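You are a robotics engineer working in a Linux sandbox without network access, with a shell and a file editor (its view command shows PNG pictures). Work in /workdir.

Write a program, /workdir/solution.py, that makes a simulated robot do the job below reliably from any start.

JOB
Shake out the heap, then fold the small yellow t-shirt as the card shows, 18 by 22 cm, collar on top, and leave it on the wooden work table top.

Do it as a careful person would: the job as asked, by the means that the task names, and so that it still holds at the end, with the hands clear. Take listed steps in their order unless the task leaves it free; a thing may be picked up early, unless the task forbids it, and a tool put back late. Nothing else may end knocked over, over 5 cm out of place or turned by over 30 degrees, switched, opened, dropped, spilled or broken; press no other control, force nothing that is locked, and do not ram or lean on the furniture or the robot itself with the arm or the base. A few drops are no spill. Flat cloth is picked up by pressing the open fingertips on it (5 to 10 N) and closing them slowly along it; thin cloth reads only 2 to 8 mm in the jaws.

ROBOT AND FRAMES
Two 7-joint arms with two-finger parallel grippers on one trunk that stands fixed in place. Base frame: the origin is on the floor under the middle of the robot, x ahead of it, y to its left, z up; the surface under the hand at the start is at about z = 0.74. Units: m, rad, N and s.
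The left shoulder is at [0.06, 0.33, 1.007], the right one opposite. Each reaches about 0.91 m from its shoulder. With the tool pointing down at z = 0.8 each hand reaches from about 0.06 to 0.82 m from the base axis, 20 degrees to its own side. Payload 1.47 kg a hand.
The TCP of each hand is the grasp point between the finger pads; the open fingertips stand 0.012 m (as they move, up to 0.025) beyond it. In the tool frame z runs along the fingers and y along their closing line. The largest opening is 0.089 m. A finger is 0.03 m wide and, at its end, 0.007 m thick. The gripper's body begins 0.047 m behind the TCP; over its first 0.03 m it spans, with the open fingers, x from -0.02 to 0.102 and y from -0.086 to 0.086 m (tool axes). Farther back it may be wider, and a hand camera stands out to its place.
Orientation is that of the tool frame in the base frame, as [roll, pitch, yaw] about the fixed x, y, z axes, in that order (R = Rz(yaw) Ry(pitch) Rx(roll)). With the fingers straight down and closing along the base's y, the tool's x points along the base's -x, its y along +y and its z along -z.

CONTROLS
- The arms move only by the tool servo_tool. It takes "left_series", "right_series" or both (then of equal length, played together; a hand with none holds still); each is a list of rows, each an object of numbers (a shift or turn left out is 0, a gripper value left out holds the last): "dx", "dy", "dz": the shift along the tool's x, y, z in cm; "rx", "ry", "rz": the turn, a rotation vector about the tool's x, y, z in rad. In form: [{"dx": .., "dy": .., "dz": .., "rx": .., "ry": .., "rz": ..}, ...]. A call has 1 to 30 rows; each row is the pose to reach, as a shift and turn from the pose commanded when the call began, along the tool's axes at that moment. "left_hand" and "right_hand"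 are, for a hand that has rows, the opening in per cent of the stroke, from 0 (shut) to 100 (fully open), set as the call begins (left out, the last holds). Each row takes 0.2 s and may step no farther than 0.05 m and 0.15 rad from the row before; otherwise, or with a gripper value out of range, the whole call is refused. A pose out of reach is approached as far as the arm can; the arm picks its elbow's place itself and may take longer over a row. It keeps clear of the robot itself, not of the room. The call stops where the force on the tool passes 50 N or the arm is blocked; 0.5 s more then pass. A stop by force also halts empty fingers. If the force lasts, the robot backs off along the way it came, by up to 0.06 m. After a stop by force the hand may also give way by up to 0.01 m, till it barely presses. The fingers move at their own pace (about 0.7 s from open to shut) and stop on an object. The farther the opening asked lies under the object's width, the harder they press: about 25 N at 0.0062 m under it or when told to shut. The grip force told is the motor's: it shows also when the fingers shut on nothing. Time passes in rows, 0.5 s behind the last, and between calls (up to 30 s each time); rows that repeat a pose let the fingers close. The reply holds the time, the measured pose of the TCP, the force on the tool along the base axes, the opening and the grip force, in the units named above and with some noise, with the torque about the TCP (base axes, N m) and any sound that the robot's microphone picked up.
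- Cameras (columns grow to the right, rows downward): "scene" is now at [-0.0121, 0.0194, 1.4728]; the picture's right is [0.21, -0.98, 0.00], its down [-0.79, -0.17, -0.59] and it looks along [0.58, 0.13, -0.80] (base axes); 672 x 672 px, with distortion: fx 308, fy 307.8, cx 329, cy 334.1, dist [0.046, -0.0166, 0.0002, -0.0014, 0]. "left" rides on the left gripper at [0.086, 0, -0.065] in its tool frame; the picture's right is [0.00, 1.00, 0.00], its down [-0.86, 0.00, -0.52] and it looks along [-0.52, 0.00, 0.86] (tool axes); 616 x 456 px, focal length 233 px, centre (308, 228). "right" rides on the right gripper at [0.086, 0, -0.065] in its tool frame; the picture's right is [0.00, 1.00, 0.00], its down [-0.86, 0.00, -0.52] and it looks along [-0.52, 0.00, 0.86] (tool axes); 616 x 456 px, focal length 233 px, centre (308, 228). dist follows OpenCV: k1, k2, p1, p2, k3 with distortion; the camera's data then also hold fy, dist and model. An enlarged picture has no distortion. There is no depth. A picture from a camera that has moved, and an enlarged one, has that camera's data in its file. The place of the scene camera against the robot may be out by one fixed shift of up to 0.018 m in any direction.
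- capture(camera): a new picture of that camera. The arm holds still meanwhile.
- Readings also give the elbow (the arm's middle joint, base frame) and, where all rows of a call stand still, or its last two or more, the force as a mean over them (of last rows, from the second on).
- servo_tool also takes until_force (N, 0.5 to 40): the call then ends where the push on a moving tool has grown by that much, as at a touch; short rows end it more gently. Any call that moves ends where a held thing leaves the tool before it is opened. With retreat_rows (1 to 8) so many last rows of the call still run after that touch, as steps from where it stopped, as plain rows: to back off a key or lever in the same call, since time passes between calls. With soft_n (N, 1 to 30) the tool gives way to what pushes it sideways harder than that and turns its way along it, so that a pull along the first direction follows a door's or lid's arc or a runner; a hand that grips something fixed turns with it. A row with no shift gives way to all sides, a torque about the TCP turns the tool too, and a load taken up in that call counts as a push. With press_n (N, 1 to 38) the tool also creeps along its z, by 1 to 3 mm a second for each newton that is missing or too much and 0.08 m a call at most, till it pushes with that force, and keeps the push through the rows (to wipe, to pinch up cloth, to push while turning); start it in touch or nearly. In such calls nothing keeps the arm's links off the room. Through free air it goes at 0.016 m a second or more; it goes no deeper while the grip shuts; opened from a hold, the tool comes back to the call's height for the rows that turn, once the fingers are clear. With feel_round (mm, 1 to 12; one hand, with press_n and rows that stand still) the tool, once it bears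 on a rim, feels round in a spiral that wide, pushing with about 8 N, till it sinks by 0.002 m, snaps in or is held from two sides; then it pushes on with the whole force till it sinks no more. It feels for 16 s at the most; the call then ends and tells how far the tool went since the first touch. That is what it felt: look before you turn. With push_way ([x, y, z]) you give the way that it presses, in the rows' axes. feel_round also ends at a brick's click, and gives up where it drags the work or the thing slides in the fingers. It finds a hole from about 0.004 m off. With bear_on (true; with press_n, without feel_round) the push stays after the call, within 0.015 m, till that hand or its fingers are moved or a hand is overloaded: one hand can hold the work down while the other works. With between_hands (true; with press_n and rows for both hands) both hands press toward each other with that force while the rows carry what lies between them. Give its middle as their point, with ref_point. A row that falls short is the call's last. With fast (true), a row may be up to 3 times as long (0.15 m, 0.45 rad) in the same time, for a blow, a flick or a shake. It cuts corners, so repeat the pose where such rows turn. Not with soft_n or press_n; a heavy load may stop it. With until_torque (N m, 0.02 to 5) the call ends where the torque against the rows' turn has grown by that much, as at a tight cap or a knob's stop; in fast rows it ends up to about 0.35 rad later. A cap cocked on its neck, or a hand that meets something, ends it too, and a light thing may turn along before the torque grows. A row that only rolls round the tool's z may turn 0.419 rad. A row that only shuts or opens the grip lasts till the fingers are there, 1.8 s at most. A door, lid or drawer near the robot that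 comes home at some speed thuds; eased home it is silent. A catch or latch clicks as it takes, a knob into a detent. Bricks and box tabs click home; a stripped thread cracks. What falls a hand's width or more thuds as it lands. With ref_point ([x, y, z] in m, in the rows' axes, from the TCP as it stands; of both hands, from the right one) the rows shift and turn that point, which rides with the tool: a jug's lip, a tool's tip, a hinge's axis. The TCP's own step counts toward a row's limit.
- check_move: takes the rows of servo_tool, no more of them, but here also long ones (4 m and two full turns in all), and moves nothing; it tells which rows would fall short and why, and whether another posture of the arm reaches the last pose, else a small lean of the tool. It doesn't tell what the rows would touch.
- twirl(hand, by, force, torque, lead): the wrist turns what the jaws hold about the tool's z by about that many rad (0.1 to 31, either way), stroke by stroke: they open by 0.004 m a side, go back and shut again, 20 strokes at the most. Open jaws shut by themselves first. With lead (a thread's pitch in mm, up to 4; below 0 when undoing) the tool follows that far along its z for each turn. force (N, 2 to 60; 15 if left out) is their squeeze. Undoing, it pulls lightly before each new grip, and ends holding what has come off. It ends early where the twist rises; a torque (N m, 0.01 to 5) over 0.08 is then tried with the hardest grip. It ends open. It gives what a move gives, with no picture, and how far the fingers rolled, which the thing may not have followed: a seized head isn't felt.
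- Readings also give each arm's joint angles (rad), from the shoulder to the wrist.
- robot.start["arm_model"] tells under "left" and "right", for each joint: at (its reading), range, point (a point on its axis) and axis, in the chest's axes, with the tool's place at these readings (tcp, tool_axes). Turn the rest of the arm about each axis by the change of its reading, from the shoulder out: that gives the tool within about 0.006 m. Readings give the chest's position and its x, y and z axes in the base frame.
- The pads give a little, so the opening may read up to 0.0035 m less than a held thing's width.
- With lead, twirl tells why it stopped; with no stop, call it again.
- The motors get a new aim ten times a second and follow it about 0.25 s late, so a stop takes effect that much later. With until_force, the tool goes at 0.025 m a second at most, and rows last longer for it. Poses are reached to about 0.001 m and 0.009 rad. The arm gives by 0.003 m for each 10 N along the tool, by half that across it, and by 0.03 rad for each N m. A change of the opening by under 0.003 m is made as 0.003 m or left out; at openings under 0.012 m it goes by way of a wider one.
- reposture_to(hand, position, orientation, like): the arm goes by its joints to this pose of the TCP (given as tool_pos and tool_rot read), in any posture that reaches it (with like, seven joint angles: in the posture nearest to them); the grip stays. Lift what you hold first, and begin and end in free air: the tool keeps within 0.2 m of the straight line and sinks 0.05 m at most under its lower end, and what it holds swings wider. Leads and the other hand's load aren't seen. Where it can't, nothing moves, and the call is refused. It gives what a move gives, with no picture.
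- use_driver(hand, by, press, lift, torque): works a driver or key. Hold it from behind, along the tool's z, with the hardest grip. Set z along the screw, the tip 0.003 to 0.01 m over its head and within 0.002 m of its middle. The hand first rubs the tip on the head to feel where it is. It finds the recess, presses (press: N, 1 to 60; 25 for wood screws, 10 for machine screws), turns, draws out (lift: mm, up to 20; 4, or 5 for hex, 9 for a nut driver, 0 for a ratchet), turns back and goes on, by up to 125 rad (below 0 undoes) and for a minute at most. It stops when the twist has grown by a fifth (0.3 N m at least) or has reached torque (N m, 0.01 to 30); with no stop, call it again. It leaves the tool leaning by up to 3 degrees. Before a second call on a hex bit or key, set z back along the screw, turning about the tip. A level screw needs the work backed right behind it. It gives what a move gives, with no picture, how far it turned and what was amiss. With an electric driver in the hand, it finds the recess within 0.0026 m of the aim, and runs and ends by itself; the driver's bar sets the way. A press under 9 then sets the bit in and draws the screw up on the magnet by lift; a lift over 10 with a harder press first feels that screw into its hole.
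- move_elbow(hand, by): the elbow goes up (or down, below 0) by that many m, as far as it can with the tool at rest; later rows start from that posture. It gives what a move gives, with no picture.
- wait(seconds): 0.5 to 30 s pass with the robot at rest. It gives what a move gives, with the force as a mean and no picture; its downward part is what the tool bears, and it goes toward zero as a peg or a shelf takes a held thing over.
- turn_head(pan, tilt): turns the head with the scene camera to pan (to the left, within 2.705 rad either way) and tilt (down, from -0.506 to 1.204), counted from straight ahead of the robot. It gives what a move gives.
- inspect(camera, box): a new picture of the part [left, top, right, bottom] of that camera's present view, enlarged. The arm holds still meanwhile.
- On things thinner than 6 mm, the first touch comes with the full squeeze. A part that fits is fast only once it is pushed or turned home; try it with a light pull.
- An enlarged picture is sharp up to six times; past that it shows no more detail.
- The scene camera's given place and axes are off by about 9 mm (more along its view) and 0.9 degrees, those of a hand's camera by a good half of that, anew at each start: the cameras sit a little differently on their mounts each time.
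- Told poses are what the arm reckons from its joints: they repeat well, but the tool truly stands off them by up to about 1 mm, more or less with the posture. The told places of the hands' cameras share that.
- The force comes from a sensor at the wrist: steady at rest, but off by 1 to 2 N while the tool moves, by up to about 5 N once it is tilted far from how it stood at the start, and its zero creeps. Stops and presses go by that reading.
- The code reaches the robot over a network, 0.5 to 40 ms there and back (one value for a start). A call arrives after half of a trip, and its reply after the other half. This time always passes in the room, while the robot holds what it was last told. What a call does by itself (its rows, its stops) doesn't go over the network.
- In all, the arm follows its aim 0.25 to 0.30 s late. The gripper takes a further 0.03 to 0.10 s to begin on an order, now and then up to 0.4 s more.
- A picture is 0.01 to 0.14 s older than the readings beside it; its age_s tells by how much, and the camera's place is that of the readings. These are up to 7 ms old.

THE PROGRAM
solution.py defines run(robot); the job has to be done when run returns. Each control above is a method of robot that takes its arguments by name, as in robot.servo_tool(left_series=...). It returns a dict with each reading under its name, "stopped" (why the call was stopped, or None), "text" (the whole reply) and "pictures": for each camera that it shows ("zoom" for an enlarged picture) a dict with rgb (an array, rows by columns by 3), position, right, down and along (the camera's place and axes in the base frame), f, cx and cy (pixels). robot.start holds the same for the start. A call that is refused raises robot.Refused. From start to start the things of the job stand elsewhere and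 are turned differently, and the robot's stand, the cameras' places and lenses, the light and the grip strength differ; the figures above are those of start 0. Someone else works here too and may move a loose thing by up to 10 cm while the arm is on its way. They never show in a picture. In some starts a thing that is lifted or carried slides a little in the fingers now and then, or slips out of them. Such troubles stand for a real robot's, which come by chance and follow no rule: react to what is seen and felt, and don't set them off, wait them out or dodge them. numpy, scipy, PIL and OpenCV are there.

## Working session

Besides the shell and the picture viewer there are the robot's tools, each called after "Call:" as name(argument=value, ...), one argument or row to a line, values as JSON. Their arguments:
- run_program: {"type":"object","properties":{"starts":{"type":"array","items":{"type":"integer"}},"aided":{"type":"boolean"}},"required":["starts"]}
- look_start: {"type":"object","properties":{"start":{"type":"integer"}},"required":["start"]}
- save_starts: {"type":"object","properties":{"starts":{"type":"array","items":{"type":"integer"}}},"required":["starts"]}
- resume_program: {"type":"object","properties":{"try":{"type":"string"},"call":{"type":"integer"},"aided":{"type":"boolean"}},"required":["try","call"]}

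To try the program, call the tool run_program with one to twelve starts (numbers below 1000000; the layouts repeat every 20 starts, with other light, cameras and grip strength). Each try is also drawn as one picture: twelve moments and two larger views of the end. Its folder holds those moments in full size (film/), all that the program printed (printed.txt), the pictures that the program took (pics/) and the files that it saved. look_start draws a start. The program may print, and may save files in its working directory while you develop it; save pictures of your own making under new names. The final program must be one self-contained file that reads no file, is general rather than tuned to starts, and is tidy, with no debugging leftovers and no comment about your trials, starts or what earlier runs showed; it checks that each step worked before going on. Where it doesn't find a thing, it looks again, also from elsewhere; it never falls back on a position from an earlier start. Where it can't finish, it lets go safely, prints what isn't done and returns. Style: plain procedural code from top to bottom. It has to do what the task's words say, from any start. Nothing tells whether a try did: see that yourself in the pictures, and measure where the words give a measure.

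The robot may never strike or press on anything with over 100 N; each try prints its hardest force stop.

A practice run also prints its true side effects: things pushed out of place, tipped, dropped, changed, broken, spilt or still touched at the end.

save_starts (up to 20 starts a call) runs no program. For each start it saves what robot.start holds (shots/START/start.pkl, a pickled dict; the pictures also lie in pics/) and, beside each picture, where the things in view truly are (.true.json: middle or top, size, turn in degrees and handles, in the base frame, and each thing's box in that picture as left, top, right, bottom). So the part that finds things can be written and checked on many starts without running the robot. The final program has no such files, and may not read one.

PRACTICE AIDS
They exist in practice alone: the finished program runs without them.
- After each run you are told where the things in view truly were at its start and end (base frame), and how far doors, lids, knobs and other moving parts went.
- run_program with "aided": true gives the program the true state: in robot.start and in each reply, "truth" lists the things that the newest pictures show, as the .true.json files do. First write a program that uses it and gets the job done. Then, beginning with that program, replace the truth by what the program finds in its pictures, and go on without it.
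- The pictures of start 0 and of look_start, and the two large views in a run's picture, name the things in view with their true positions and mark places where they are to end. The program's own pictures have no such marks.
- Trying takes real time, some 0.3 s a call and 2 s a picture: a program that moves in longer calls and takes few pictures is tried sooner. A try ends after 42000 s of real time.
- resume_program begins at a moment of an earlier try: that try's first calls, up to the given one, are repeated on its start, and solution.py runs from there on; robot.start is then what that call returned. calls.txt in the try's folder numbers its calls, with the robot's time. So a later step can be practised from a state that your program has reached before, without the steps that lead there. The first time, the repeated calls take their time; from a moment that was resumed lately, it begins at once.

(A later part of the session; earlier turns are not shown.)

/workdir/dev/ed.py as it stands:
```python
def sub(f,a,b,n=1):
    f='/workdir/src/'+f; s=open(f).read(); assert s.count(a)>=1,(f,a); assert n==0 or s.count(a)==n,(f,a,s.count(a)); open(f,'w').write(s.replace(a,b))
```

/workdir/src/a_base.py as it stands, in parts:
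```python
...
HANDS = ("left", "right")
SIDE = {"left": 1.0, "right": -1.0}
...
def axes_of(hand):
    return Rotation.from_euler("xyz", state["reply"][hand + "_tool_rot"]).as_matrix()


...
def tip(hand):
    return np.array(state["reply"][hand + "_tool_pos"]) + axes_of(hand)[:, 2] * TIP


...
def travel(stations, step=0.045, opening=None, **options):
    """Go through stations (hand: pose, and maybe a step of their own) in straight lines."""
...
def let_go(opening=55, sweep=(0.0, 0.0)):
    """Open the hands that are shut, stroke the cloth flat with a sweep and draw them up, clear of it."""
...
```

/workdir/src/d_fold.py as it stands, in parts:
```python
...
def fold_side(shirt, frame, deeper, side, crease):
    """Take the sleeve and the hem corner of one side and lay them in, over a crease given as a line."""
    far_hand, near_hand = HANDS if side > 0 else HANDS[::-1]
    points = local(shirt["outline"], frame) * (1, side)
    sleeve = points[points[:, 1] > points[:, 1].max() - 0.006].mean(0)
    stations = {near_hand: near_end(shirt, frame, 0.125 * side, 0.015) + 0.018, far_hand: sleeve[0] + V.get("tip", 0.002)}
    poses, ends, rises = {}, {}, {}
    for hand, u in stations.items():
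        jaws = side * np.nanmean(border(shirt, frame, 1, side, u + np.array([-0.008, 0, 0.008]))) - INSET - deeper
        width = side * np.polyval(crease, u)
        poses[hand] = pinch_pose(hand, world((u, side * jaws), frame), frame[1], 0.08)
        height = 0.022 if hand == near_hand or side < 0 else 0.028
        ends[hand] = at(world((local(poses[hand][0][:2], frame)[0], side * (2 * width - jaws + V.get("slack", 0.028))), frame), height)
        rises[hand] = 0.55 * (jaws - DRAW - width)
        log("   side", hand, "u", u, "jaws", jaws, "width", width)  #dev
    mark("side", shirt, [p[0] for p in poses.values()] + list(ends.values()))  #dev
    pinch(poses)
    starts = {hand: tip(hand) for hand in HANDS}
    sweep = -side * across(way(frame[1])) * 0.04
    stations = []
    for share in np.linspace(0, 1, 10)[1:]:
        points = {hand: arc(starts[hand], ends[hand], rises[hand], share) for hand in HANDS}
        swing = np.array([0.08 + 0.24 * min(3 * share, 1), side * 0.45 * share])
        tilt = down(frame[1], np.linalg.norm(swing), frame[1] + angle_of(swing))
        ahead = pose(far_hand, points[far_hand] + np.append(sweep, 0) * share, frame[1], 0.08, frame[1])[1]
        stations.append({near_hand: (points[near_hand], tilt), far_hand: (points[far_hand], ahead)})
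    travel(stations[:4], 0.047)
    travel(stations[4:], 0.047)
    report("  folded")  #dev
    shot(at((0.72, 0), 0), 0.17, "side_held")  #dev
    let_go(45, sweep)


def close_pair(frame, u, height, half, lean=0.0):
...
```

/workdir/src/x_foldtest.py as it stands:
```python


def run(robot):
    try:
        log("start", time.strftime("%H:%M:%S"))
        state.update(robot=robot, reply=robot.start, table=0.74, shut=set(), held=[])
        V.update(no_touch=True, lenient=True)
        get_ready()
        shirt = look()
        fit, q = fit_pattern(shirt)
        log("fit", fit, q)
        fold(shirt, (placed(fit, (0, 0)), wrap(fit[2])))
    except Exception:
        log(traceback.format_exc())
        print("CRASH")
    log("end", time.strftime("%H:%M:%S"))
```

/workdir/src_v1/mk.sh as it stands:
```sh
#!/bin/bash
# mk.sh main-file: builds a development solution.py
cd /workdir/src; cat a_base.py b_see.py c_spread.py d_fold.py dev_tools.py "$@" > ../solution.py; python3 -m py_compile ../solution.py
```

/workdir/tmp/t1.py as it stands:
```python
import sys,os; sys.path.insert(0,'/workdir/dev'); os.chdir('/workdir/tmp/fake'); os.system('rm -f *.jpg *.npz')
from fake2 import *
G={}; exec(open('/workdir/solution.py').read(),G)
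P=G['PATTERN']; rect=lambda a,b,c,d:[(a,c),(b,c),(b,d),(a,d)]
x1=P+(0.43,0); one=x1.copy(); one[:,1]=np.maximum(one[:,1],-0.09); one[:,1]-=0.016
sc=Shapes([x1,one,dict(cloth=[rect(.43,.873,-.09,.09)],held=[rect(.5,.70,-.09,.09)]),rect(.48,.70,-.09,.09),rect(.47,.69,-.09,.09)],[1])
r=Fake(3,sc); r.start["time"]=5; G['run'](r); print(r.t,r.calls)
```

```bash
cd /workdir; python3 - <<'E'
import sys; sys.path.insert(0,'/workdir/dev')
from ed import sub
sub('d_fold.py','swing = np.array([0.08 + 0.24 * min(3 * share, 1), side * 0.45 * share])','swing = np.array([0.08 + 0.37 * min(2.5 * share, 1), side * 0.55 * share])')
sub('d_fold.py','''    let_go(45, sweep)
''','''    let_go(45, sweep)
    travel([{hand: (tip(hand) + (0, 0.15 * SIDE[hand], 0.02), axes_of(hand)) for hand in HANDS}], 0.1, fast=True)
''')
sub('d_fold.py','+ 0.018, far_hand','+ 0.018, far_hand')
E
src/mk.sh x_foldtest.py; python3 tmp/t1.py; grep GAP tmp/fake/log.txt | cut -c1-150 | head -14
```

```text
  gap 14 0.145 [ 0.44 -0.04  0.78] [0.75 0.03 0.78]
  gap 15 0.126 [0.42 0.02 0.86] [0.73 0.07 0.87]
  UNREACHED 17 left [0.516 0.162 1.002] 0.003 [ 1.06  0.23 -0.97  1.77 -2.6  -0.86  2.99]
  LIMIT 17 left [0.516 0.162 1.002] [ 1.06  0.23 -0.97  1.77 -2.6  -0.86  2.99]
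  LIMIT 17 left [0.564 0.156 1.063] [ 0.97  0.63 -1.2   1.25 -2.38 -1.28  2.99]
  UNREACHED 17 left [0.612 0.15  1.123] 0.091 [ 0.68  0.93 -1.73  0.6  -1.92 -1.6   2.79]
  LIMIT 17 left [0.612 0.15  1.123] [ 0.68  0.93 -1.73  0.6  -1.92 -1.6   2.79]
  UNREACHED 18 left [0.612 0.15  1.123] 0.091 [ 0.68  0.93 -1.73  0.6  -1.92 -1.6   2.79]
  LIMIT 18 left [0.612 0.15  1.123] [ 0.68  0.93 -1.73  0.6  -1.92 -1.6   2.79]
  UNREACHED 19 left [0.641 0.165 1.074] 0.095 [ 0.68  1.02 -1.73  0.6  -1.87 -1.6   2.79]
  LIMIT 19 left [0.641 0.165 1.074] [ 0.68  1.02 -1.73  0.6  -1.87 -1.6   2.79]
  UNREACHED 19 left [0.671 0.18  1.024] 0.111 [ 0.68  1.1  -1.73  0.6  -1.83 -1.6   2.79]
  LIMIT 19 left [0.671 0.18  1.024] [ 0.68  1.1  -1.73  0.6  -1.83 -1.6   2.79]
  UNREACHED 19 left [0.7   0.195 0.975] 0.135 [ 0.68  1.17 -1.73  0.6  -1.81 -1.57  2.79]
  LIMIT 19 left [0.7   0.195 0.975] [ 0.68  1.17 -1.73  0.6  -1.81 -1.57  2.79]
  UNREACHED 19 left [0.729 0.21  0.925] 0.164 [ 0.68  1.24 -1.73  0.6  -1.79 -1.53  2.79]
  UNREACHED 19 left [0.759 0.225 0.875] 0.209 [ 0.68  1.41 -1.87  0.6  -1.74 -1.52  2.79]
  gap 19 0.052 [0.76 0.22 0.88] [0.44 0.14 0.88]
  UNREACHED 20 left [0.76  0.225 0.841] 0.231 [ 0.68  1.41 -1.83  0.6  -1.74 -1.49  2.79]
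  UNREACHED 20 left [0.762 0.225 0.806] 0.226 [ 0.68  1.49 -1.76  0.6  -1.68 -1.51  2.79]
  UNREACHED 20 left [0.762 0.225 0.79 ] 0.22 [ 0.68  1.54 -1.73  0.6  -1.66 -1.52  2.79]
  UNREACHED 20 left [0.763 0.225 0.774] 0.211 [ 0.68  1.58 -1.76  0.6  -1.51 -1.24  2.79]
  gap 20 0.019 [0.76 0.22 0.77] [0.45 0.14 0.77]
  UNREACHED 21 left [0.763 0.225 0.774] 0.211 [ 0.68  1.58 -1.76  0.6  -1.51 -1.24  2.79]
  UNREACHED 21 left [0.763 0.225 0.774] 0.211 [ 0.68  1.58 -1.76  0.6  -1.51 -1.24  2.79]
  UNREACHED 21 left [0.763 0.225 0.774] 0.211 [ 0.68  1.58 -1.76  0.6  -1.51 -1.24  2.79]
  UNREACHED 21 left [0.763 0.225 0.774] 0.211 [ 0.68  1.58 -1.76  0.6  -1.51 -1.24  2.79]
  UNREACHED 21 left [0.764 0.225 0.766] 0.216 [ 0.68  1.58 -1.75  0.6  -1.51 -1.23  2.79]
  gap 21 0.065 [0.76 0.22 0.77] [0.45 0.14 0.77]
  UNREACHED 22 left [0.764 0.225 0.766] 0.217 [ 0.68  1.58 -1.75  0.6  -1.51 -1.23  2.79]
  UNREACHED 22 left [0.764 0.225 0.766] 0.217 [ 0.68  1.58 -1.75  0.6  -1.51 -1.23  2.79]
  UNREACHED 22 left [0.764 0.225 0.766] 0.217 [ 0.68  1.58 -1.75  0.6  -1.51 -1.23  2.79]
  UNREACHED 22 left [0.764 0.225 0.766] 0.217 [ 0.68  1.58 -1.75  0.6  -1.51 -1.23  2.79]
  gap 22 0.07 [0.76 0.22 0.77] [0.45 0.14 0.77]
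  UNREACHED 23 left [0.764 0.216 0.792] 0.211 [ 0.68  1.58 -1.79  0.6  -1.51 -1.23  2.79]
  UNREACHED 23 left [0.763 0.192 0.817] 0.215 [ 0.68  1.58 -1.86  0.6  -1.51 -1.23  2.79]
  UNREACHED 23 left [0.762 0.155 0.838] 0.232 [ 0.68  1.58 -1.94  0.6  -1.51 -1.25  2.79]
  UNREACHED 23 left [0.762 0.132 0.844] 0.246 [ 0.68  1.58 -1.97  0.6  -1.51 -1.25  2.79]
  UNREACHED 23 left [0.761 0.11  0.851] 0.264 [ 0.68  1.58 -2.01  0.6  -1.51 -1.26  2.79]
  gap 23 0.072 [0.76 0.11 0.85] [0.44 0.09 0.8 ]
  UNREACHED 24 left [0.76  0.085 0.853] 0.284 [ 0.68  1.58 -2.04  0.6  -1.51 -1.26  2.79]
  UNREACHED 24 left [0.759 0.061 0.855] 0.304 [ 0.68  1.58 -2.05  0.6  -1.51 -1.26  2.79]
  UNREACHED 24 left [0.758 0.039 0.852] 0.322 [ 0.68  1.58 -2.02  0.6  -1.51 -1.25  2.79]
  UNREACHED 24 left [0.757 0.016 0.849] 0.341 [ 0.68  1.58 -2.    0.6  -1.51 -1.23  2.79]
  UNREACHED 24 left [ 0.754 -0.021  0.835] 0.37 [ 0.68  1.58 -1.93  0.6  -1.51 -1.18  2.79]
  UNREACHED 24 left [ 0.752 -0.045  0.813] 0.398 [ 0.68  1.58 -1.9   0.6  -1.51 -1.15  2.79]
  UNREACHED 24 left [ 0.751 -0.054  0.788] 0.414 [ 0.68  1.58 -1.89  0.6  -1.51 -1.12  2.82]
  gap 24 0.145 [ 0.75 -0.05  0.79] [0.44 0.02 0.78]
  UNREACHED 25 left [ 0.751 -0.054  0.789] 0.413 [ 0.68  1.58 -1.89  0.6  -1.51 -1.12  2.82]
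  UNREACHED 25 left [ 0.751 -0.054  0.789] 0.412 [ 0.68  1.58 -1.89  0.6  -1.51 -1.12  2.83]
  UNREACHED 25 left [ 0.75  -0.058  0.79 ] 0.417 [ 0.68  1.58 -1.89  0.6  -1.51 -1.13  2.81]
  UNREACHED 25 left [ 0.75  -0.074  0.792] 0.438 [ 0.68  1.58 -1.92  0.6  -1.51 -1.14  2.79]
  UNREACHED 25 left [ 0.748 -0.09   0.798] 0.455 [ 0.68  1.58 -1.95  0.6  -1.51 -1.17  2.79]
  UNREACHED 25 left [ 0.736 -0.094  0.833] 0.435 [ 0.68  1.58 -1.97  0.6  -1.51 -1.21  2.79]
  UNREACHED 25 left [ 0.724 -0.094  0.869] 0.413 [ 0.68  1.58 -1.98  0.6  -1.51 -1.25  2.79]
  UNREACHED 26 left [ 0.724 -0.019  0.879] 0.279 [ 0.68  1.58 -1.86  0.6  -1.5  -1.21  2.99]
  LIMIT 26 left [ 0.724 -0.019  0.879] [ 0.68  1.58 -1.86  0.6  -1.5  -1.21  2.99]
  UNREACHED 26 left [0.724 0.056 0.889] 0.112 [ 0.78  1.44 -1.78  0.65 -1.56 -1.16  2.99]
  LIMIT 26 left [0.724 0.056 0.889] [ 0.78  1.44 -1.78  0.65 -1.56 -1.16  2.99]
  UNREACHED 27 left [0.696 0.08  0.948] 0.07 [ 0.64  1.32 -1.8   0.44 -1.58 -1.34  2.99]
  LIMIT 27 left [0.696 0.08  0.948] [ 0.64  1.32 -1.8   0.44 -1.58 -1.34  2.99]
  UNREACHED 27 left [0.668 0.103 1.006] 0.061 [ 0.55  1.21 -1.81  0.42 -1.57 -1.51  2.99]
  LIMIT 27 left [0.668 0.103 1.006] [ 0.55  1.21 -1.81  0.42 -1.57 -1.51  2.99]
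  UNREACHED 27 left [0.64  0.127 1.065] 0.066 [ 0.55  1.07 -1.74  0.42 -1.57 -1.6   2.99]
  LIMIT 27 left [0.64  0.127 1.065] [ 0.55  1.07 -1.74  0.42 -1.57 -1.6   2.99]
  UNREACHED 27 left [0.612 0.15  1.123] 0.111 [ 0.55  0.91 -1.69  0.42 -1.54 -1.6   2.99]
  LIMIT 27 left [0.612 0.15  1.123] [ 0.55  0.91 -1.69  0.42 -1.54 -1.6   2.99]
  UNREACHED 27 right [ 0.516 -0.173  1.002] 0.01 [ 0.92  0.19 -0.82  1.78 -2.66 -0.85  2.99]
  LIMIT 27 right [ 0.516 -0.173  1.002] [ 0.92  0.19 -0.82  1.78 -2.66 -0.85  2.99]
  LIMIT 27 right [ 0.564 -0.162  1.063] [ 0.95  0.6  -1.17  1.26 -2.41 -1.27  2.99]
  UNREACHED 27 right [ 0.612 -0.15   1.123] 0.168 [ 0.69  1.04 -1.98  0.53 -1.97 -1.6   2.79]
  LIMIT 27 right [ 0.612 -0.15   1.123] [ 0.69  1.04 -1.98  0.53 -1.97 -1.6   2.79]
  UNREACHED 28 left [0.612 0.15  1.123] 0.111 [ 0.55  0.91 -1.69  0.42 -1.54 -1.6   2.99]
  LIMIT 28 left [0.612 0.15  1.123] [ 0.55  0.91 -1.69  0.42 -1.54 -1.6   2.99]
  UNREACHED 28 right [ 0.612 -0.15   1.123] 0.168 [ 0.69  1.04 -1.98  0.53 -1.96 -1.6   2.79]
  LIMIT 28 right [ 0.612 -0.15   1.123] [ 0.69  1.04 -1.98  0.53 -1.96 -1.6   2.79]
  UNREACHED 29 left [0.581 0.137 1.083] 0.175 [ 0.81  1.09 -1.85  0.63 -1.77 -1.6   2.99]
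  LIMIT 29 left [0.581 0.137 1.083] [ 0.81  1.09 -1.85  0.63 -1.77 -1.6   2.99]
  UNREACHED 29 left [0.55  0.124 1.042] 0.182 [ 0.91  1.16 -1.85  0.93 -1.82 -1.6   2.99]
  LIMIT 29 left [0.55  0.124 1.042] [ 0.91  1.16 -1.85  0.93 -1.82 -1.6   2.99]
  UNREACHED 29 left [0.519 0.111 1.001] 0.232 [ 1.06  1.28 -1.93  1.19 -1.8  -1.6   2.99]
  LIMIT 29 left [0.519 0.111 1.001] [ 1.06  1.28 -1.93  1.19 -1.8  -1.6   2.99]
  UNREACHED 29 left [0.488 0.099 0.96 ] 0.299 [ 1.16  1.39 -1.95  1.35 -1.78 -1.6   2.99]
  LIMIT 29 left [0.488 0.099 0.96 ] [ 1.16  1.39 -1.95  1.35 -1.78 -1.6   2.99]
  UNREACHED 29 left [0.457 0.087 0.92 ] 0.371 [ 1.24  1.48 -1.93  1.48 -1.76 -1.6   2.99]
  LIMIT 29 left [0.457 0.087 0.92 ] [ 1.24  1.48 -1.93  1.48 -1.76 -1.6   2.99]
  UNREACHED 29 left [0.426 0.075 0.879] 0.44 [ 1.33  1.54 -1.87  1.61 -1.73 -1.6   2.99]
  LIMIT 29 left [0.426 0.075 0.879] [ 1.33  1.54 -1.87  1.61 -1.73 -1.6   2.99]
  UNREACHED 29 right [ 0.581 -0.137  1.083] 0.185 [ 0.69  1.11 -1.91  0.53 -1.73 -1.6   2.99]
  LIMIT 29 right [ 0.581 -0.137  1.083] [ 0.69  1.11 -1.91  0.53 -1.73 -1.6   2.99]
  UNREACHED 29 right [ 0.55  -0.125  1.042] 0.181 [ 0.92  1.16 -1.85  0.93 -1.82 -1.6   2.99]
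  LIMIT 29 right [ 0.55  -0.125  1.042] [ 0.92  1.16 -1.85  0.93 -1.82 -1.6   2.99]
  UNREACHED 29 right [ 0.519 -0.112  1.001] 0.23 [ 1.07  1.28 -1.93  1.2  -1.8  -1.6   2.99]
  LIMIT 29 right [ 0.519 -0.112  1.001] [ 1.07  1.28 -1.93  1.2  -1.8  -1.6   2.99]
  UNREACHED 29 right [ 0.488 -0.1    0.96 ] 0.297 [ 1.16  1.39 -1.95  1.36 -1.78 -1.6   2.99]
  LIMIT 29 right [ 0.488 -0.1    0.96 ] [ 1.16  1.39 -1.95  1.36 -1.78 -1.6   2.99]
  UNREACHED 29 right [ 0.457 -0.088  0.92 ] 0.37 [ 1.24  1.48 -1.93  1.48 -1.76 -1.6   2.99]
  LIMIT 29 right [ 0.457 -0.088  0.92 ] [ 1.24  1.48 -1.93  1.48 -1.76 -1.6   2.99]
  UNREACHED 29 right [ 0.426 -0.077  0.879] 0.438 [ 1.34  1.54 -1.87  1.62 -1.73 -1.6   2.99]
  LIMIT 29 right [ 0.426 -0.077  0.879] [ 1.34  1.54 -1.87  1.62 -1.73 -1.6   2.99]
  gap 29 0.115 [0.43 0.08 0.88] [ 0.43 -0.08  0.88]
  UNREACHED 30 left [0.427 0.075 0.844] 0.409 [ 1.42  1.55 -1.77  1.78 -1.65 -1.6   2.99]
  LIMIT 30 left [0.427 0.075 0.844] [ 1.42  1.55 -1.77  1.78 -1.65 -1.6   2.99]
  UNREACHED 30 left [0.428 0.074 0.809] 0.387 [ 1.49  1.53 -1.68  1.92 -1.57 -1.6   2.99]
  LIMIT 30 left [0.428 0.074 0.809] [ 1.49  1.53 -1.68  1.92 -1.57 -1.6   2.99]
  UNREACHED 30 left [0.429 0.074 0.793] 0.385 [ 1.49  1.52 -1.63  1.92 -1.57 -1.55  2.99]
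  LIMIT 30 left [0.429 0.074 0.793] [ 1.49  1.52 -1.63  1.92 -1.57 -1.55  2.99]
  UNREACHED 30 left [0.43  0.073 0.777] 0.385 [ 1.49  1.5  -1.58  1.93 -1.57 -1.49  2.99]
  LIMIT 30 left [0.43  0.073 0.777] [ 1.49  1.5  -1.58  1.93 -1.57 -1.49  2.99]
  UNREACHED 30 right [ 0.427 -0.076  0.844] 0.407 [ 1.42  1.55 -1.77  1.79 -1.65 -1.6   2.99]
  LIMIT 30 right [ 0.427 -0.076  0.844] [ 1.42  1.55 -1.77  1.79 -1.65 -1.6   2.99]
  UNREACHED 30 right [ 0.428 -0.076  0.809] 0.385 [ 1.49  1.53 -1.68  1.92 -1.57 -1.6   2.99]
  LIMIT 30 right [ 0.428 -0.076  0.809] [ 1.49  1.53 -1.68  1.92 -1.57 -1.6   2.99]
  UNREACHED 30 right [ 0.429 -0.075  0.793] 0.384 [ 1.49  1.52 -1.63  1.93 -1.57 -1.55  2.99]
  LIMIT 30 right [ 0.429 -0.075  0.793] [ 1.49  1.52 -1.63  1.93 -1.57 -1.55  2.99]
  UNREACHED 30 right [ 0.43  -0.075  0.777] 0.383 [ 1.49  1.5  -1.57  1.93 -1.57 -1.49  2.99]
  LIMIT 30 right [ 0.43  -0.075  0.777] [ 1.49  1.5  -1.57  1.93 -1.57 -1.49  2.99]
  gap 30 0.085 [0.43 0.07 0.78] [ 0.43 -0.07  0.78]
  UNREACHED 31 left [0.43  0.073 0.777] 0.385 [ 1.49  1.5  -1.58  1.93 -1.57 -1.49  2.99]
  LIMIT 31 left [0.43  0.073 0.777] [ 1.49  1.5  -1.58  1.93 -1.57 -1.49  2.99]
  UNREACHED 31 left [0.43  0.073 0.777] 0.385 [ 1.49  1.5  -1.58  1.93 -1.57 -1.49  2.99]
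  LIMIT 31 left [0.43  0.073 0.777] [ 1.49  1.5  -1.58  1.93 -1.57 -1.49  2.99]
  UNREACHED 31 left [0.43  0.073 0.777] 0.385 [ 1.49  1.5  -1.58  1.93 -1.57 -1.49  2.99]
  LIMIT 31 left [0.43  0.073 0.777] [ 1.49  1.5  -1.58  1.93 -1.57 -1.49  2.99]
  UNREACHED 31 left [0.43  0.073 0.777] 0.385 [ 1.49  1.5  -1.58  1.93 -1.57 -1.49  2.99]
  LIMIT 31 left [0.43  0.073 0.777] [ 1.49  1.5  -1.58  1.93 -1.57 -1.49  2.99]
  UNREACHED 31 left [0.431 0.073 0.765] 0.384 [ 1.49  1.48 -1.54  1.92 -1.57 -1.45  2.99]
  LIMIT 31 left [0.431 0.073 0.765] [ 1.49  1.48 -1.54  1.92 -1.57 -1.45  2.99]
  UNREACHED 31 right [ 0.43  -0.075  0.777] 0.383 [ 1.49  1.5  -1.57  1.93 -1.57 -1.49  2.99]
  LIMIT 31 right [ 0.43  -0.075  0.777] [ 1.49  1.5  -1.57  1.93 -1.57 -1.49  2.99]
  UNREACHED 31 right [ 0.43  -0.075  0.777] 0.383 [ 1.49  1.5  -1.57  1.93 -1.57 -1.49  2.99]
  LIMIT 31 right [ 0.43  -0.075  0.777] [ 1.49  1.5  -1.57  1.93 -1.57 -1.49  2.99]
  UNREACHED 31 right [ 0.43  -0.075  0.777] 0.383 [ 1.49  1.5  -1.57  1.93 -1.57 -1.49  2.99]
  LIMIT 31 right [ 0.43  -0.075  0.777] [ 1.49  1.5  -1.57  1.93 -1.57 -1.49  2.99]
  UNREACHED 31 right [ 0.43  -0.075  0.777] 0.383 [ 1.49  1.5  -1.57  1.93 -1.57 -1.49  2.99]
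  LIMIT 31 right [ 0.43  -0.075  0.777] [ 1.49  1.5  -1.57  1.93 -1.57 -1.49  2.99]
  UNREACHED 31 right [ 0.431 -0.074  0.765] 0.383 [ 1.49  1.48 -1.54  1.93 -1.57 -1.45  2.99]
  LIMIT 31 right [ 0.431 -0.074  0.765] [ 1.49  1.48 -1.54  1.93 -1.57 -1.45  2.99]
  gap 31 0.086 [0.43 0.07 0.77] [ 0.43 -0.07  0.77]
  UNREACHED 32 left [0.431 0.073 0.765] 0.384 [ 1.49  1.48 -1.54  1.92 -1.57 -1.45  2.99]
  LIMIT 32 left [0.431 0.073 0.765] [ 1.49  1.48 -1.54  1.92 -1.57 -1.45  2.99]
  UNREACHED 32 left [0.431 0.073 0.765] 0.384 [ 1.49  1.48 -1.54  1.92 -1.57 -1.45  2.99]
  LIMIT 32 left [0.431 0.073 0.765] [ 1.49  1.48 -1.54  1.92 -1.57 -1.45  2.99]
  UNREACHED 32 left [0.431 0.073 0.765] 0.384 [ 1.49  1.48 -1.54  1.92 -1.57 -1.45  2.99]
  LIMIT 32 left [0.431 0.073 0.765] [ 1.49  1.48 -1.54  1.92 -1.57 -1.45  2.99]
  UNREACHED 32 left [0.431 0.073 0.765] 0.384 [ 1.49  1.48 -1.54  1.92 -1.57 -1.45  2.99]
  LIMIT 32 left [0.431 0.073 0.765] [ 1.49  1.48 -1.54  1.92 -1.57 -1.45  2.99]
  UNREACHED 32 right [ 0.431 -0.075  0.765] 0.383 [ 1.49  1.48 -1.54  1.93 -1.57 -1.45  2.99]
  LIMIT 32 right [ 0.431 -0.075  0.765] [ 1.49  1.48 -1.54  1.93 -1.57 -1.45  2.99]
  UNREACHED 32 right [ 0.431 -0.075  0.765] 0.382 [ 1.49  1.48 -1.54  1.93 -1.57 -1.45  2.99]
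  LIMIT 32 right [ 0.431 -0.075  0.765] [ 1.49  1.48 -1.54  1.93 -1.57 -1.45  2.99]
  UNREACHED 32 right [ 0.431 -0.075  0.765] 0.383 [ 1.49  1.48 -1.54  1.93 -1.57 -1.45  2.99]
  LIMIT 32 right [ 0.431 -0.075  0.765] [ 1.49  1.48 -1.54  1.93 -1.57 -1.45  2.99]
  UNREACHED 32 right [ 0.431 -0.075  0.765] 0.383 [ 1.49  1.48 -1.54  1.93 -1.57 -1.45  2.99]
  LIMIT 32 right [ 0.431 -0.075  0.765] [ 1.49  1.48 -1.54  1.93 -1.57 -1.45  2.99]
  gap 32 0.087 [0.43 0.07 0.77] [ 0.43 -0.07  0.77]
  UNREACHED 33 left [0.427 0.073 0.794] 0.4 [ 1.41  1.55 -1.63  1.8  -1.6  -1.6   2.99]
  LIMIT 33 left [0.427 0.073 0.794] [ 1.41  1.55 -1.63  1.8  -1.6  -1.6   2.99]
  UNREACHED 33 left [0.422 0.073 0.828] 0.424 [ 1.36  1.56 -1.72  1.68 -1.68 -1.6   2.99]
  LIMIT 33 left [0.422 0.073 0.828] [ 1.36  1.56 -1.72  1.68 -1.68 -1.6   2.99]
  UNREACHED 33 left [0.417 0.073 0.862] 0.458 [ 1.29  1.55 -1.82  1.51 -1.75 -1.6   2.99]
  LIMIT 33 left [0.417 0.073 0.862] [ 1.29  1.55 -1.82  1.51 -1.75 -1.6   2.99]
  UNREACHED 33 left [0.412 0.073 0.896] 0.513 [ 1.18  1.52 -1.91  1.25 -1.81 -1.6   2.99]
  LIMIT 33 left [0.412 0.073 0.896] [ 1.18  1.52 -1.91  1.25 -1.81 -1.6   2.99]
  UNREACHED 33 left [0.407 0.073 0.929] 0.69 [ 1.08  1.6  -2.35  0.62 -1.75 -1.6   2.99]
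  LIMIT 33 left [0.407 0.073 0.929] [ 1.08  1.6  -2.35  0.62 -1.75 -1.6   2.99]
  UNREACHED 33 left [0.447 0.073 0.927] 0.704 [ 1.08  1.6  -2.56  0.62 -1.76 -1.6   2.99]
  LIMIT 33 left [0.447 0.073 0.927] [ 1.08  1.6  -2.56  0.62 -1.76 -1.6   2.99]
  UNREACHED 33 left [0.487 0.073 0.924] 0.742 [ 1.08  1.6  -2.81  0.62 -1.75 -1.6   2.79]
  LIMIT 33 left [0.487 0.073 0.924] [ 1.08  1.6  -2.81  0.62 -1.75 -1.6   2.79]
  UNREACHED 33 left [0.522 0.073 0.912] 0.719 [ 1.08  1.6  -2.68  0.62 -1.74 -1.6   2.79]
  LIMIT 33 left [0.522 0.073 0.912] [ 1.08  1.6  -2.68  0.62 -1.74 -1.6   2.79]
  UNREACHED 33 left [0.557 0.073 0.899] 0.717 [ 1.08  1.6  -2.66  0.62 -1.74 -1.6   2.79]
  LIMIT 33 left [0.557 0.073 0.899] [ 1.08  1.6  -2.66  0.62 -1.74 -1.6   2.79]
  UNREACHED 33 right [ 0.427 -0.075  0.794] 0.398 [ 1.41  1.55 -1.63  1.8  -1.6  -1.6   2.99]
  LIMIT 33 right [ 0.427 -0.075  0.794] [ 1.41  1.55 -1.63  1.8  -1.6  -1.6   2.99]
  UNREACHED 33 right [ 0.422 -0.075  0.828] 0.422 [ 1.36  1.56 -1.72  1.69 -1.68 -1.6   2.99]
< truncated lines 178-341 >
...-1.57 -1.36  2.99]
  UNREACHED 41 left [0.486 0.07  0.765] 0.396 [ 1.37  1.46 -1.51  1.76 -1.57 -1.36  2.99]
  LIMIT 41 left [0.486 0.07  0.765] [ 1.37  1.46 -1.51  1.76 -1.57 -1.36  2.99]
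  UNREACHED 41 left [0.486 0.07  0.765] 0.396 [ 1.37  1.46 -1.51  1.76 -1.57 -1.36  2.99]
  LIMIT 41 left [0.486 0.07  0.765] [ 1.37  1.46 -1.51  1.76 -1.57 -1.36  2.99]
  UNREACHED 41 left [0.486 0.07  0.765] 0.396 [ 1.37  1.46 -1.51  1.76 -1.57 -1.36  2.99]
  LIMIT 41 left [0.486 0.07  0.765] [ 1.37  1.46 -1.51  1.76 -1.57 -1.36  2.99]
  UNREACHED 41 right [ 0.486 -0.071  0.765] 0.398 [ 1.37  1.46 -1.51  1.76 -1.57 -1.36  2.99]
  LIMIT 41 right [ 0.486 -0.071  0.765] [ 1.37  1.46 -1.51  1.76 -1.57 -1.36  2.99]
  UNREACHED 41 right [ 0.486 -0.071  0.765] 0.398 [ 1.37  1.46 -1.51  1.76 -1.57 -1.36  2.99]
  LIMIT 41 right [ 0.486 -0.071  0.765] [ 1.37  1.46 -1.51  1.76 -1.57 -1.36  2.99]
  UNREACHED 41 right [ 0.486 -0.071  0.765] 0.398 [ 1.37  1.46 -1.51  1.76 -1.57 -1.36  2.99]
  LIMIT 41 right [ 0.486 -0.071  0.765] [ 1.37  1.46 -1.51  1.76 -1.57 -1.36  2.99]
  UNREACHED 41 right [ 0.486 -0.071  0.765] 0.398 [ 1.37  1.46 -1.51  1.76 -1.57 -1.36  2.99]
  LIMIT 41 right [ 0.486 -0.071  0.765] [ 1.37  1.46 -1.51  1.76 -1.57 -1.36  2.99]
  gap 41 0.11 [0.49 0.07 0.76] [ 0.49 -0.07  0.76]
  UNREACHED 42 left [0.483 0.07  0.79 ] 0.407 [ 1.31  1.51 -1.6   1.66 -1.57 -1.53  2.99]
  LIMIT 42 left [0.483 0.07  0.79 ] [ 1.31  1.51 -1.6   1.66 -1.57 -1.53  2.99]
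  UNREACHED 42 left [0.479 0.071 0.814] 0.441 [ 1.19  1.53 -1.66  1.44 -1.63 -1.6   2.99]
  LIMIT 42 left [0.479 0.071 0.814] [ 1.19  1.53 -1.66  1.44 -1.63 -1.6   2.99]
  UNREACHED 42 left [0.473 0.071 0.848] 0.475 [ 1.13  1.52 -1.74  1.28 -1.69 -1.6   2.99]
  LIMIT 42 left [0.473 0.071 0.848] [ 1.13  1.52 -1.74  1.28 -1.69 -1.6   2.99]
  UNREACHED 42 left [0.466 0.071 0.881] 0.532 [ 1.03  1.49 -1.82  1.   -1.73 -1.6   2.99]
  LIMIT 42 left [0.466 0.071 0.881] [ 1.03  1.49 -1.82  1.   -1.73 -1.6   2.99]
  UNREACHED 42 left [0.459 0.071 0.914] 0.742 [ 0.99  1.55 -2.88  0.6  -1.76 -1.6   2.79]
  LIMIT 42 left [0.459 0.071 0.914] [ 0.99  1.55 -2.88  0.6  -1.76 -1.6   2.79]
  UNREACHED 42 left [0.441 0.071 0.948] 0.736 [ 0.99  1.55 -2.89  0.6  -1.76 -1.6   2.79]
  LIMIT 42 left [0.441 0.071 0.948] [ 0.99  1.55 -2.89  0.6  -1.76 -1.6   2.79]
  UNREACHED 42 left [0.423 0.071 0.981] 0.731 [ 0.99  1.55 -2.9   0.6  -1.76 -1.6   2.79]
  LIMIT 42 left [0.423 0.071 0.981] [ 0.99  1.55 -2.9   0.6  -1.76 -1.6   2.79]
  UNREACHED 42 left [0.404 0.071 1.014] 0.728 [ 0.99  1.55 -2.9   0.6  -1.76 -1.6   2.79]
  LIMIT 42 left [0.404 0.071 1.014] [ 0.99  1.55 -2.9   0.6  -1.76 -1.6   2.79]
  UNREACHED 42 left [0.369 0.071 1.014] 0.74 [ 0.99  1.55 -2.91  0.6  -1.76 -1.6   2.79]
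  LIMIT 42 left [0.369 0.071 1.014] [ 0.99  1.55 -2.91  0.6  -1.76 -1.6   2.79]
  UNREACHED 42 right [ 0.482 -0.071  0.79 ] 0.409 [ 1.31  1.51 -1.6   1.67 -1.57 -1.53  2.99]
  LIMIT 42 right [ 0.482 -0.071  0.79 ] [ 1.31  1.51 -1.6   1.67 -1.57 -1.53  2.99]
  UNREACHED 42 right [ 0.479 -0.071  0.814] 0.443 [ 1.2   1.53 -1.66  1.44 -1.63 -1.6   2.99]
  LIMIT 42 right [ 0.479 -0.071  0.814] [ 1.2   1.53 -1.66  1.44 -1.63 -1.6   2.99]
  UNREACHED 42 right [ 0.472 -0.071  0.848] 0.477 [ 1.13  1.52 -1.74  1.28 -1.69 -1.6   2.99]
  LIMIT 42 right [ 0.472 -0.071  0.848] [ 1.13  1.52 -1.74  1.28 -1.69 -1.6   2.99]
  UNREACHED 42 right [ 0.465 -0.071  0.881] 0.535 [ 1.03  1.49 -1.82  0.99 -1.74 -1.6   2.99]
  LIMIT 42 right [ 0.465 -0.071  0.881] [ 1.03  1.49 -1.82  0.99 -1.74 -1.6   2.99]
  UNREACHED 42 right [ 0.459 -0.071  0.914] 0.69 [ 1.    1.56 -2.58  0.61 -1.76 -1.6   2.99]
  LIMIT 42 right [ 0.459 -0.071  0.914] [ 1.    1.56 -2.58  0.61 -1.76 -1.6   2.99]
  UNREACHED 42 right [ 0.44  -0.071  0.948] 0.737 [ 1.    1.56 -2.87  0.61 -1.76 -1.6   2.79]
  LIMIT 42 right [ 0.44  -0.071  0.948] [ 1.    1.56 -2.87  0.61 -1.76 -1.6   2.79]
  UNREACHED 42 right [ 0.422 -0.071  0.981] 0.733 [ 1.    1.56 -2.87  0.61 -1.76 -1.6   2.79]
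  LIMIT 42 right [ 0.422 -0.071  0.981] [ 1.    1.56 -2.87  0.61 -1.76 -1.6   2.79]
  UNREACHED 42 right [ 0.404 -0.071  1.014] 0.73 [ 1.    1.56 -2.88  0.61 -1.76 -1.6   2.79]
  LIMIT 42 right [ 0.404 -0.071  1.014] [ 1.    1.56 -2.88  0.61 -1.76 -1.6   2.79]
  UNREACHED 42 right [ 0.369 -0.071  1.014] 0.741 [ 1.    1.56 -2.89  0.61 -1.76 -1.6   2.79]
  LIMIT 42 right [ 0.369 -0.071  1.014] [ 1.    1.56 -2.89  0.61 -1.76 -1.6   2.79]
  gap 42 0.016 [0.37 0.07 1.01] [ 0.37 -0.07  1.01]
  UNREACHED 43 left [0.368 0.071 0.979] 0.748 [ 0.99  1.55 -2.9   0.6  -1.76 -1.6   2.79]
  LIMIT 43 left [0.368 0.071 0.979] [ 0.99  1.55 -2.9   0.6  -1.76 -1.6   2.79]
  UNREACHED 43 left [0.367 0.071 0.944] 0.758 [ 0.99  1.55 -2.89  0.6  -1.76 -1.6   2.79]
  LIMIT 43 left [0.367 0.071 0.944] [ 0.99  1.55 -2.89  0.6  -1.76 -1.6   2.79]
  UNREACHED 43 left [0.366 0.071 0.909] 0.77 [ 0.99  1.55 -2.89  0.6  -1.76 -1.6   2.79]
  LIMIT 43 left [0.366 0.071 0.909] [ 0.99  1.55 -2.89  0.6  -1.76 -1.6   2.79]
  UNREACHED 43 left [0.364 0.071 0.874] 0.783 [ 0.99  1.55 -2.88  0.6  -1.76 -1.6   2.79]
  LIMIT 43 left [0.364 0.071 0.874] [ 0.99  1.55 -2.88  0.6  -1.76 -1.6   2.79]
  UNREACHED 43 left [0.392 0.071 0.862] 0.779 [ 0.99  1.55 -2.88  0.6  -1.76 -1.6   2.79]
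  LIMIT 43 left [0.392 0.071 0.862] [ 0.99  1.55 -2.88  0.6  -1.76 -1.6   2.79]
  UNREACHED 43 left [0.419 0.071 0.849] 0.777 [ 0.99  1.55 -2.87  0.6  -1.76 -1.6   2.79]
  LIMIT 43 left [0.419 0.071 0.849] [ 0.99  1.55 -2.87  0.6  -1.76 -1.6   2.79]
  UNREACHED 43 left [0.447 0.071 0.837] 0.775 [ 0.99  1.55 -2.87  0.6  -1.76 -1.6   2.79]
  LIMIT 43 left [0.447 0.071 0.837] [ 0.99  1.55 -2.87  0.6  -1.76 -1.6   2.79]
  UNREACHED 43 left [0.474 0.071 0.824] 0.775 [ 0.99  1.55 -2.86  0.6  -1.76 -1.6   2.79]
  LIMIT 43 left [0.474 0.071 0.824] [ 0.99  1.55 -2.86  0.6  -1.76 -1.6   2.79]
  UNREACHED 43 left [0.508 0.071 0.821] 0.771 [ 0.99  1.55 -2.85  0.6  -1.76 -1.6   2.79]
  LIMIT 43 left [0.508 0.071 0.821] [ 0.99  1.55 -2.85  0.6  -1.76 -1.6   2.79]
  UNREACHED 43 left [0.542 0.071 0.817] 0.768 [ 0.99  1.55 -2.84  0.6  -1.75 -1.6   2.79]
  LIMIT 43 left [0.542 0.071 0.817] [ 0.99  1.55 -2.84  0.6  -1.75 -1.6   2.79]
  UNREACHED 43 left [0.576 0.07  0.814] 0.767 [ 0.99  1.55 -2.84  0.6  -1.75 -1.6   2.79]
  LIMIT 43 left [0.576 0.07  0.814] [ 0.99  1.55 -2.84  0.6  -1.75 -1.6   2.79]
  UNREACHED 43 left [0.61 0.07 0.81] 0.767 [ 0.99  1.55 -2.82  0.6  -1.75 -1.6   2.79]
  LIMIT 43 left [0.61 0.07 0.81] [ 0.99  1.55 -2.82  0.6  -1.75 -1.6   2.79]
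  UNREACHED 43 left [0.644 0.07  0.806] 0.769 [ 0.99  1.55 -2.81  0.6  -1.75 -1.6   2.79]
  LIMIT 43 left [0.644 0.07  0.806] [ 0.99  1.55 -2.81  0.6  -1.75 -1.6   2.79]
  UNREACHED 43 left [0.674 0.07  0.794] 0.776 [ 0.99  1.55 -2.8   0.6  -1.75 -1.6   2.79]
  LIMIT 43 left [0.674 0.07  0.794] [ 0.99  1.55 -2.8   0.6  -1.75 -1.6   2.79]
  UNREACHED 43 right [ 0.367 -0.071  0.979] 0.75 [ 1.    1.56 -2.88  0.61 -1.76 -1.6   2.79]
  LIMIT 43 right [ 0.367 -0.071  0.979] [ 1.    1.56 -2.88  0.61 -1.76 -1.6   2.79]
  UNREACHED 43 right [ 0.366 -0.071  0.944] 0.76 [ 1.    1.56 -2.89  0.61 -1.77 -1.6   2.79]
  LIMIT 43 right [ 0.366 -0.071  0.944] [ 1.    1.56 -2.89  0.61 -1.77 -1.6   2.79]
  UNREACHED 43 right [ 0.365 -0.071  0.909] 0.771 [ 1.    1.56 -2.89  0.61 -1.77 -1.6   2.79]
  LIMIT 43 right [ 0.365 -0.071  0.909] [ 1.    1.56 -2.89  0.61 -1.77 -1.6   2.79]
  UNREACHED 43 right [ 0.364 -0.071  0.874] 0.785 [ 1.    1.56 -2.89  0.61 -1.78 -1.6   2.79]
  LIMIT 43 right [ 0.364 -0.071  0.874] [ 1.    1.56 -2.89  0.61 -1.78 -1.6   2.79]
  UNREACHED 43 right [ 0.391 -0.071  0.862] 0.781 [ 1.    1.56 -2.88  0.61 -1.77 -1.6   2.79]
  LIMIT 43 right [ 0.391 -0.071  0.862] [ 1.    1.56 -2.88  0.61 -1.77 -1.6   2.79]
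  UNREACHED 43 right [ 0.419 -0.071  0.849] 0.778 [ 1.    1.56 -2.87  0.61 -1.77 -1.6   2.79]
  LIMIT 43 right [ 0.419 -0.071  0.849] [ 1.    1.56 -2.87  0.61 -1.77 -1.6   2.79]
  UNREACHED 43 right [ 0.446 -0.071  0.837] 0.775 [ 1.    1.56 -2.85  0.61 -1.76 -1.6   2.79]
  LIMIT 43 right [ 0.446 -0.071  0.837] [ 1.    1.56 -2.85  0.61 -1.76 -1.6   2.79]
  UNREACHED 43 right [ 0.474 -0.071  0.824] 0.771 [ 1.    1.56 -2.83  0.61 -1.76 -1.6   2.79]
  LIMIT 43 right [ 0.474 -0.071  0.824] [ 1.    1.56 -2.83  0.61 -1.76 -1.6   2.79]
  UNREACHED 43 right [ 0.508 -0.071  0.821] 0.757 [ 1.    1.56 -2.78  0.61 -1.75 -1.6   2.79]
  LIMIT 43 right [ 0.508 -0.071  0.821] [ 1.    1.56 -2.78  0.61 -1.75 -1.6   2.79]
  UNREACHED 43 right [ 0.542 -0.071  0.817] 0.757 [ 1.    1.56 -2.79  0.61 -1.75 -1.6   2.79]
  LIMIT 43 right [ 0.542 -0.071  0.817] [ 1.    1.56 -2.79  0.61 -1.75 -1.6   2.79]
  UNREACHED 43 right [ 0.576 -0.072  0.814] 0.758 [ 1.    1.56 -2.79  0.61 -1.75 -1.6   2.79]
  LIMIT 43 right [ 0.576 -0.072  0.814] [ 1.    1.56 -2.79  0.61 -1.75 -1.6   2.79]
  UNREACHED 43 right [ 0.61  -0.072  0.81 ] 0.742 [ 1.    1.56 -2.72  0.61 -1.75 -1.6   2.79]
  LIMIT 43 right [ 0.61  -0.072  0.81 ] [ 1.    1.56 -2.72  0.61 -1.75 -1.6   2.79]
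  UNREACHED 43 right [ 0.644 -0.072  0.806] 0.746 [ 1.    1.56 -2.72  0.61 -1.75 -1.6   2.79]
  LIMIT 43 right [ 0.644 -0.072  0.806] [ 1.    1.56 -2.72  0.61 -1.75 -1.6   2.79]
  UNREACHED 43 right [ 0.674 -0.072  0.794] 0.752 [ 1.    1.56 -2.71  0.61 -1.75 -1.6   2.79]
  LIMIT 43 right [ 0.674 -0.072  0.794] [ 1.    1.56 -2.71  0.61 -1.75 -1.6   2.79]
  gap 43 0.007 [0.67 0.07 0.79] [ 0.67 -0.07  0.79]
  UNREACHED 44 left [0.674 0.07  0.795] 0.776 [ 0.99  1.55 -2.8   0.6  -1.75 -1.6   2.79]
  LIMIT 44 left [0.674 0.07  0.795] [ 0.99  1.55 -2.8   0.6  -1.75 -1.6   2.79]
  UNREACHED 44 left [0.674 0.07  0.796] 0.775 [ 0.99  1.55 -2.8   0.6  -1.75 -1.6   2.79]
  LIMIT 44 left [0.674 0.07  0.796] [ 0.99  1.55 -2.8   0.6  -1.75 -1.6   2.79]
  UNREACHED 44 left [0.677 0.07  0.797] 0.775 [ 0.99  1.55 -2.8   0.6  -1.75 -1.6   2.79]
  LIMIT 44 left [0.677 0.07  0.797] [ 0.99  1.55 -2.8   0.6  -1.75 -1.6   2.79]
  UNREACHED 44 left [0.689 0.07  0.799] 0.775 [ 0.99  1.55 -2.8   0.6  -1.75 -1.6   2.79]
  LIMIT 44 left [0.689 0.07  0.799] [ 0.99  1.55 -2.8   0.6  -1.75 -1.6   2.79]
  UNREACHED 44 left [0.701 0.07  0.806] 0.773 [ 0.99  1.55 -2.8   0.6  -1.75 -1.6   2.79]
  LIMIT 44 left [0.701 0.07  0.806] [ 0.99  1.55 -2.8   0.6  -1.75 -1.6   2.79]
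  UNREACHED 44 left [0.704 0.071 0.844] 0.756 [ 0.99  1.55 -2.81  0.6  -1.75 -1.6   2.79]
  LIMIT 44 left [0.704 0.071 0.844] [ 0.99  1.55 -2.81  0.6  -1.75 -1.6   2.79]
  UNREACHED 44 left [0.704 0.072 0.884] 0.74 [ 0.99  1.55 -2.81  0.6  -1.75 -1.6   2.79]
  LIMIT 44 left [0.704 0.072 0.884] [ 0.99  1.55 -2.81  0.6  -1.75 -1.6   2.79]
  UNREACHED 44 right [ 0.674 -0.072  0.795] 0.751 [ 1.    1.56 -2.71  0.61 -1.75 -1.6   2.79]
  LIMIT 44 right [ 0.674 -0.072  0.795] [ 1.    1.56 -2.71  0.61 -1.75 -1.6   2.79]
  UNREACHED 44 right [ 0.674 -0.072  0.796] 0.751 [ 1.    1.56 -2.71  0.61 -1.75 -1.6   2.79]
  LIMIT 44 right [ 0.674 -0.072  0.796] [ 1.    1.56 -2.71  0.61 -1.75 -1.6   2.79]
  UNREACHED 44 right [ 0.677 -0.072  0.797] 0.752 [ 1.    1.56 -2.71  0.61 -1.75 -1.6   2.79]
  LIMIT 44 right [ 0.677 -0.072  0.797] [ 1.    1.56 -2.71  0.61 -1.75 -1.6   2.79]
  UNREACHED 44 right [ 0.689 -0.072  0.799] 0.753 [ 1.    1.56 -2.72  0.61 -1.75 -1.6   2.79]
  LIMIT 44 right [ 0.689 -0.072  0.799] [ 1.    1.56 -2.72  0.61 -1.75 -1.6   2.79]
  UNREACHED 44 right [ 0.701 -0.072  0.806] 0.754 [ 1.    1.56 -2.72  0.61 -1.75 -1.6   2.79]
  LIMIT 44 right [ 0.701 -0.072  0.806] [ 1.    1.56 -2.72  0.61 -1.75 -1.6   2.79]
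  UNREACHED 44 right [ 0.704 -0.073  0.844] 0.745 [ 1.    1.56 -2.74  0.61 -1.75 -1.6   2.79]
  LIMIT 44 right [ 0.704 -0.073  0.844] [ 1.    1.56 -2.74  0.61 -1.75 -1.6   2.79]
  UNREACHED 44 right [ 0.704 -0.074  0.884] 0.734 [ 1.    1.56 -2.76  0.61 -1.75 -1.6   2.79]
  LIMIT 44 right [ 0.704 -0.074  0.884] [ 1.    1.56 -2.76  0.61 -1.75 -1.6   2.79]
  gap 44 0.016 [0.7  0.07 0.88] [ 0.7  -0.07  0.88]
  UNREACHED 45 left [0.676 0.084 0.924] 0.563 [ 0.99  1.55 -2.19  0.6  -1.67 -1.6   2.79]
  LIMIT 45 left [0.676 0.084 0.924] [ 0.99  1.55 -2.19  0.6  -1.67 -1.6   2.79]
  UNREACHED 45 left [0.647 0.096 0.964] 0.485 [ 0.99  1.55 -2.03  0.6  -1.67 -1.6   2.99]
  LIMIT 45 left [0.647 0.096 0.964] [ 0.99  1.55 -2.03  0.6  -1.67 -1.6   2.99]
  UNREACHED 45 left [0.618 0.109 1.004] 0.406 [ 0.99  1.45 -2.03  0.6  -1.7  -1.6   2.99]
  LIMIT 45 left [0.618 0.109 1.004] [ 0.99  1.45 -2.03  0.6  -1.7  -1.6   2.99]
  UNREACHED 45 left [0.589 0.122 1.044] 0.311 [ 0.95  1.21 -1.96  0.6  -1.76 -1.6   2.99]
  LIMIT 45 left [0.589 0.122 1.044] [ 0.95  1.21 -1.96  0.6  -1.76 -1.6   2.99]
  UNREACHED 45 left [0.561 0.136 1.084] 0.155 [ 0.73  1.04 -1.74  0.6  -1.85 -1.6   2.99]
  LIMIT 45 left [0.561 0.136 1.084] [ 0.73  1.04 -1.74  0.6  -1.85 -1.6   2.99]
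  UNREACHED 45 left [0.532 0.15  1.123] 0.012 [ 1.    0.81 -1.57  1.   -2.2  -1.6   2.99]
  LIMIT 45 left [0.532 0.15  1.123] [ 1.    0.81 -1.57  1.   -2.2  -1.6   2.99]
  UNREACHED 45 right [ 0.675 -0.086  0.924] 0.563 [ 1.    1.56 -2.13  0.61 -1.68 -1.6   2.79]
  LIMIT 45 right [ 0.675 -0.086  0.924] [ 1.    1.56 -2.13  0.61 -1.68 -1.6   2.79]
  UNREACHED 45 right [ 0.647 -0.098  0.964] 0.486 [ 1.    1.56 -2.    0.61 -1.68 -1.6   2.99]
  LIMIT 45 right [ 0.647 -0.098  0.964] [ 1.    1.56 -2.    0.61 -1.68 -1.6   2.99]
  UNREACHED 45 right [ 0.618 -0.11   1.004] 0.405 [ 1.    1.4  -2.02  0.61 -1.71 -1.6   2.99]
  LIMIT 45 right [ 0.618 -0.11   1.004] [ 1.    1.4  -2.02  0.61 -1.71 -1.6   2.99]
  UNREACHED 45 right [ 0.589 -0.123  1.044] 0.306 [ 0.95  1.2  -1.95  0.61 -1.76 -1.6   2.99]
  LIMIT 45 right [ 0.589 -0.123  1.044] [ 0.95  1.2  -1.95  0.61 -1.76 -1.6   2.99]
  UNREACHED 45 right [ 0.561 -0.136  1.084] 0.153 [ 0.74  1.04 -1.74  0.61 -1.86 -1.6   2.99]
  LIMIT 45 right [ 0.561 -0.136  1.084] [ 0.74  1.04 -1.74  0.61 -1.86 -1.6   2.99]
  UNREACHED 45 right [ 0.532 -0.15   1.123] 0.012 [ 1.01  0.81 -1.57  1.01 -2.2  -1.6   2.99]
  LIMIT 45 right [ 0.532 -0.15   1.123] [ 1.01  0.81 -1.57  1.01 -2.2  -1.6   2.99]
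  gap 45 0.008 [0.53 0.15 1.12] [ 0.53 -0.15  1.12]
  UNREACHED 46 left [0.532 0.15  1.123] 0.012 [ 1.    0.81 -1.57  1.   -2.21 -1.6   2.99]
  LIMIT 46 left [0.532 0.15  1.123] [ 1.    0.81 -1.57  1.   -2.21 -1.6   2.99]
  UNREACHED 46 right [ 0.532 -0.15   1.123] 0.012 [ 1.01  0.81 -1.57  1.   -2.21 -1.6   2.99]
  LIMIT 46 right [ 0.532 -0.15   1.123] [ 1.01  0.81 -1.57  1.   -2.21 -1.6   2.99]
60.4 47
      servo 5 rows 1.5 s 0 real   GAP 0.127
      servo 4 rows 1.3 s 0 real   GAP 0.131
      servo 4 rows 1.3 s 0 real   GAP 0.139
      servo 3 rows 1.1 s 0 real   GAP 0.140
      servo 6 rows 1.7 s 0 real   GAP 0.141
      servo 7 rows 1.9 s 0 real   GAP 0.141
      servo 5 rows 1.5 s 0 real   GAP 0.133
      servo 4 rows 1.3 s 0 real   GAP 0.136
      servo 4 rows 1.3 s 0 real   GAP 0.143
      servo 3 rows 1.1 s 0 real   GAP 0.144
      servo 7 rows 1.9 s 0 real   GAP 0.130
      servo 7 rows 1.9 s 0 real   GAP 0.130
      servo 4 rows 1.3 s 0 real   GAP 0.148
      servo 4 rows 1.3 s 0 real   GAP 0.148
```

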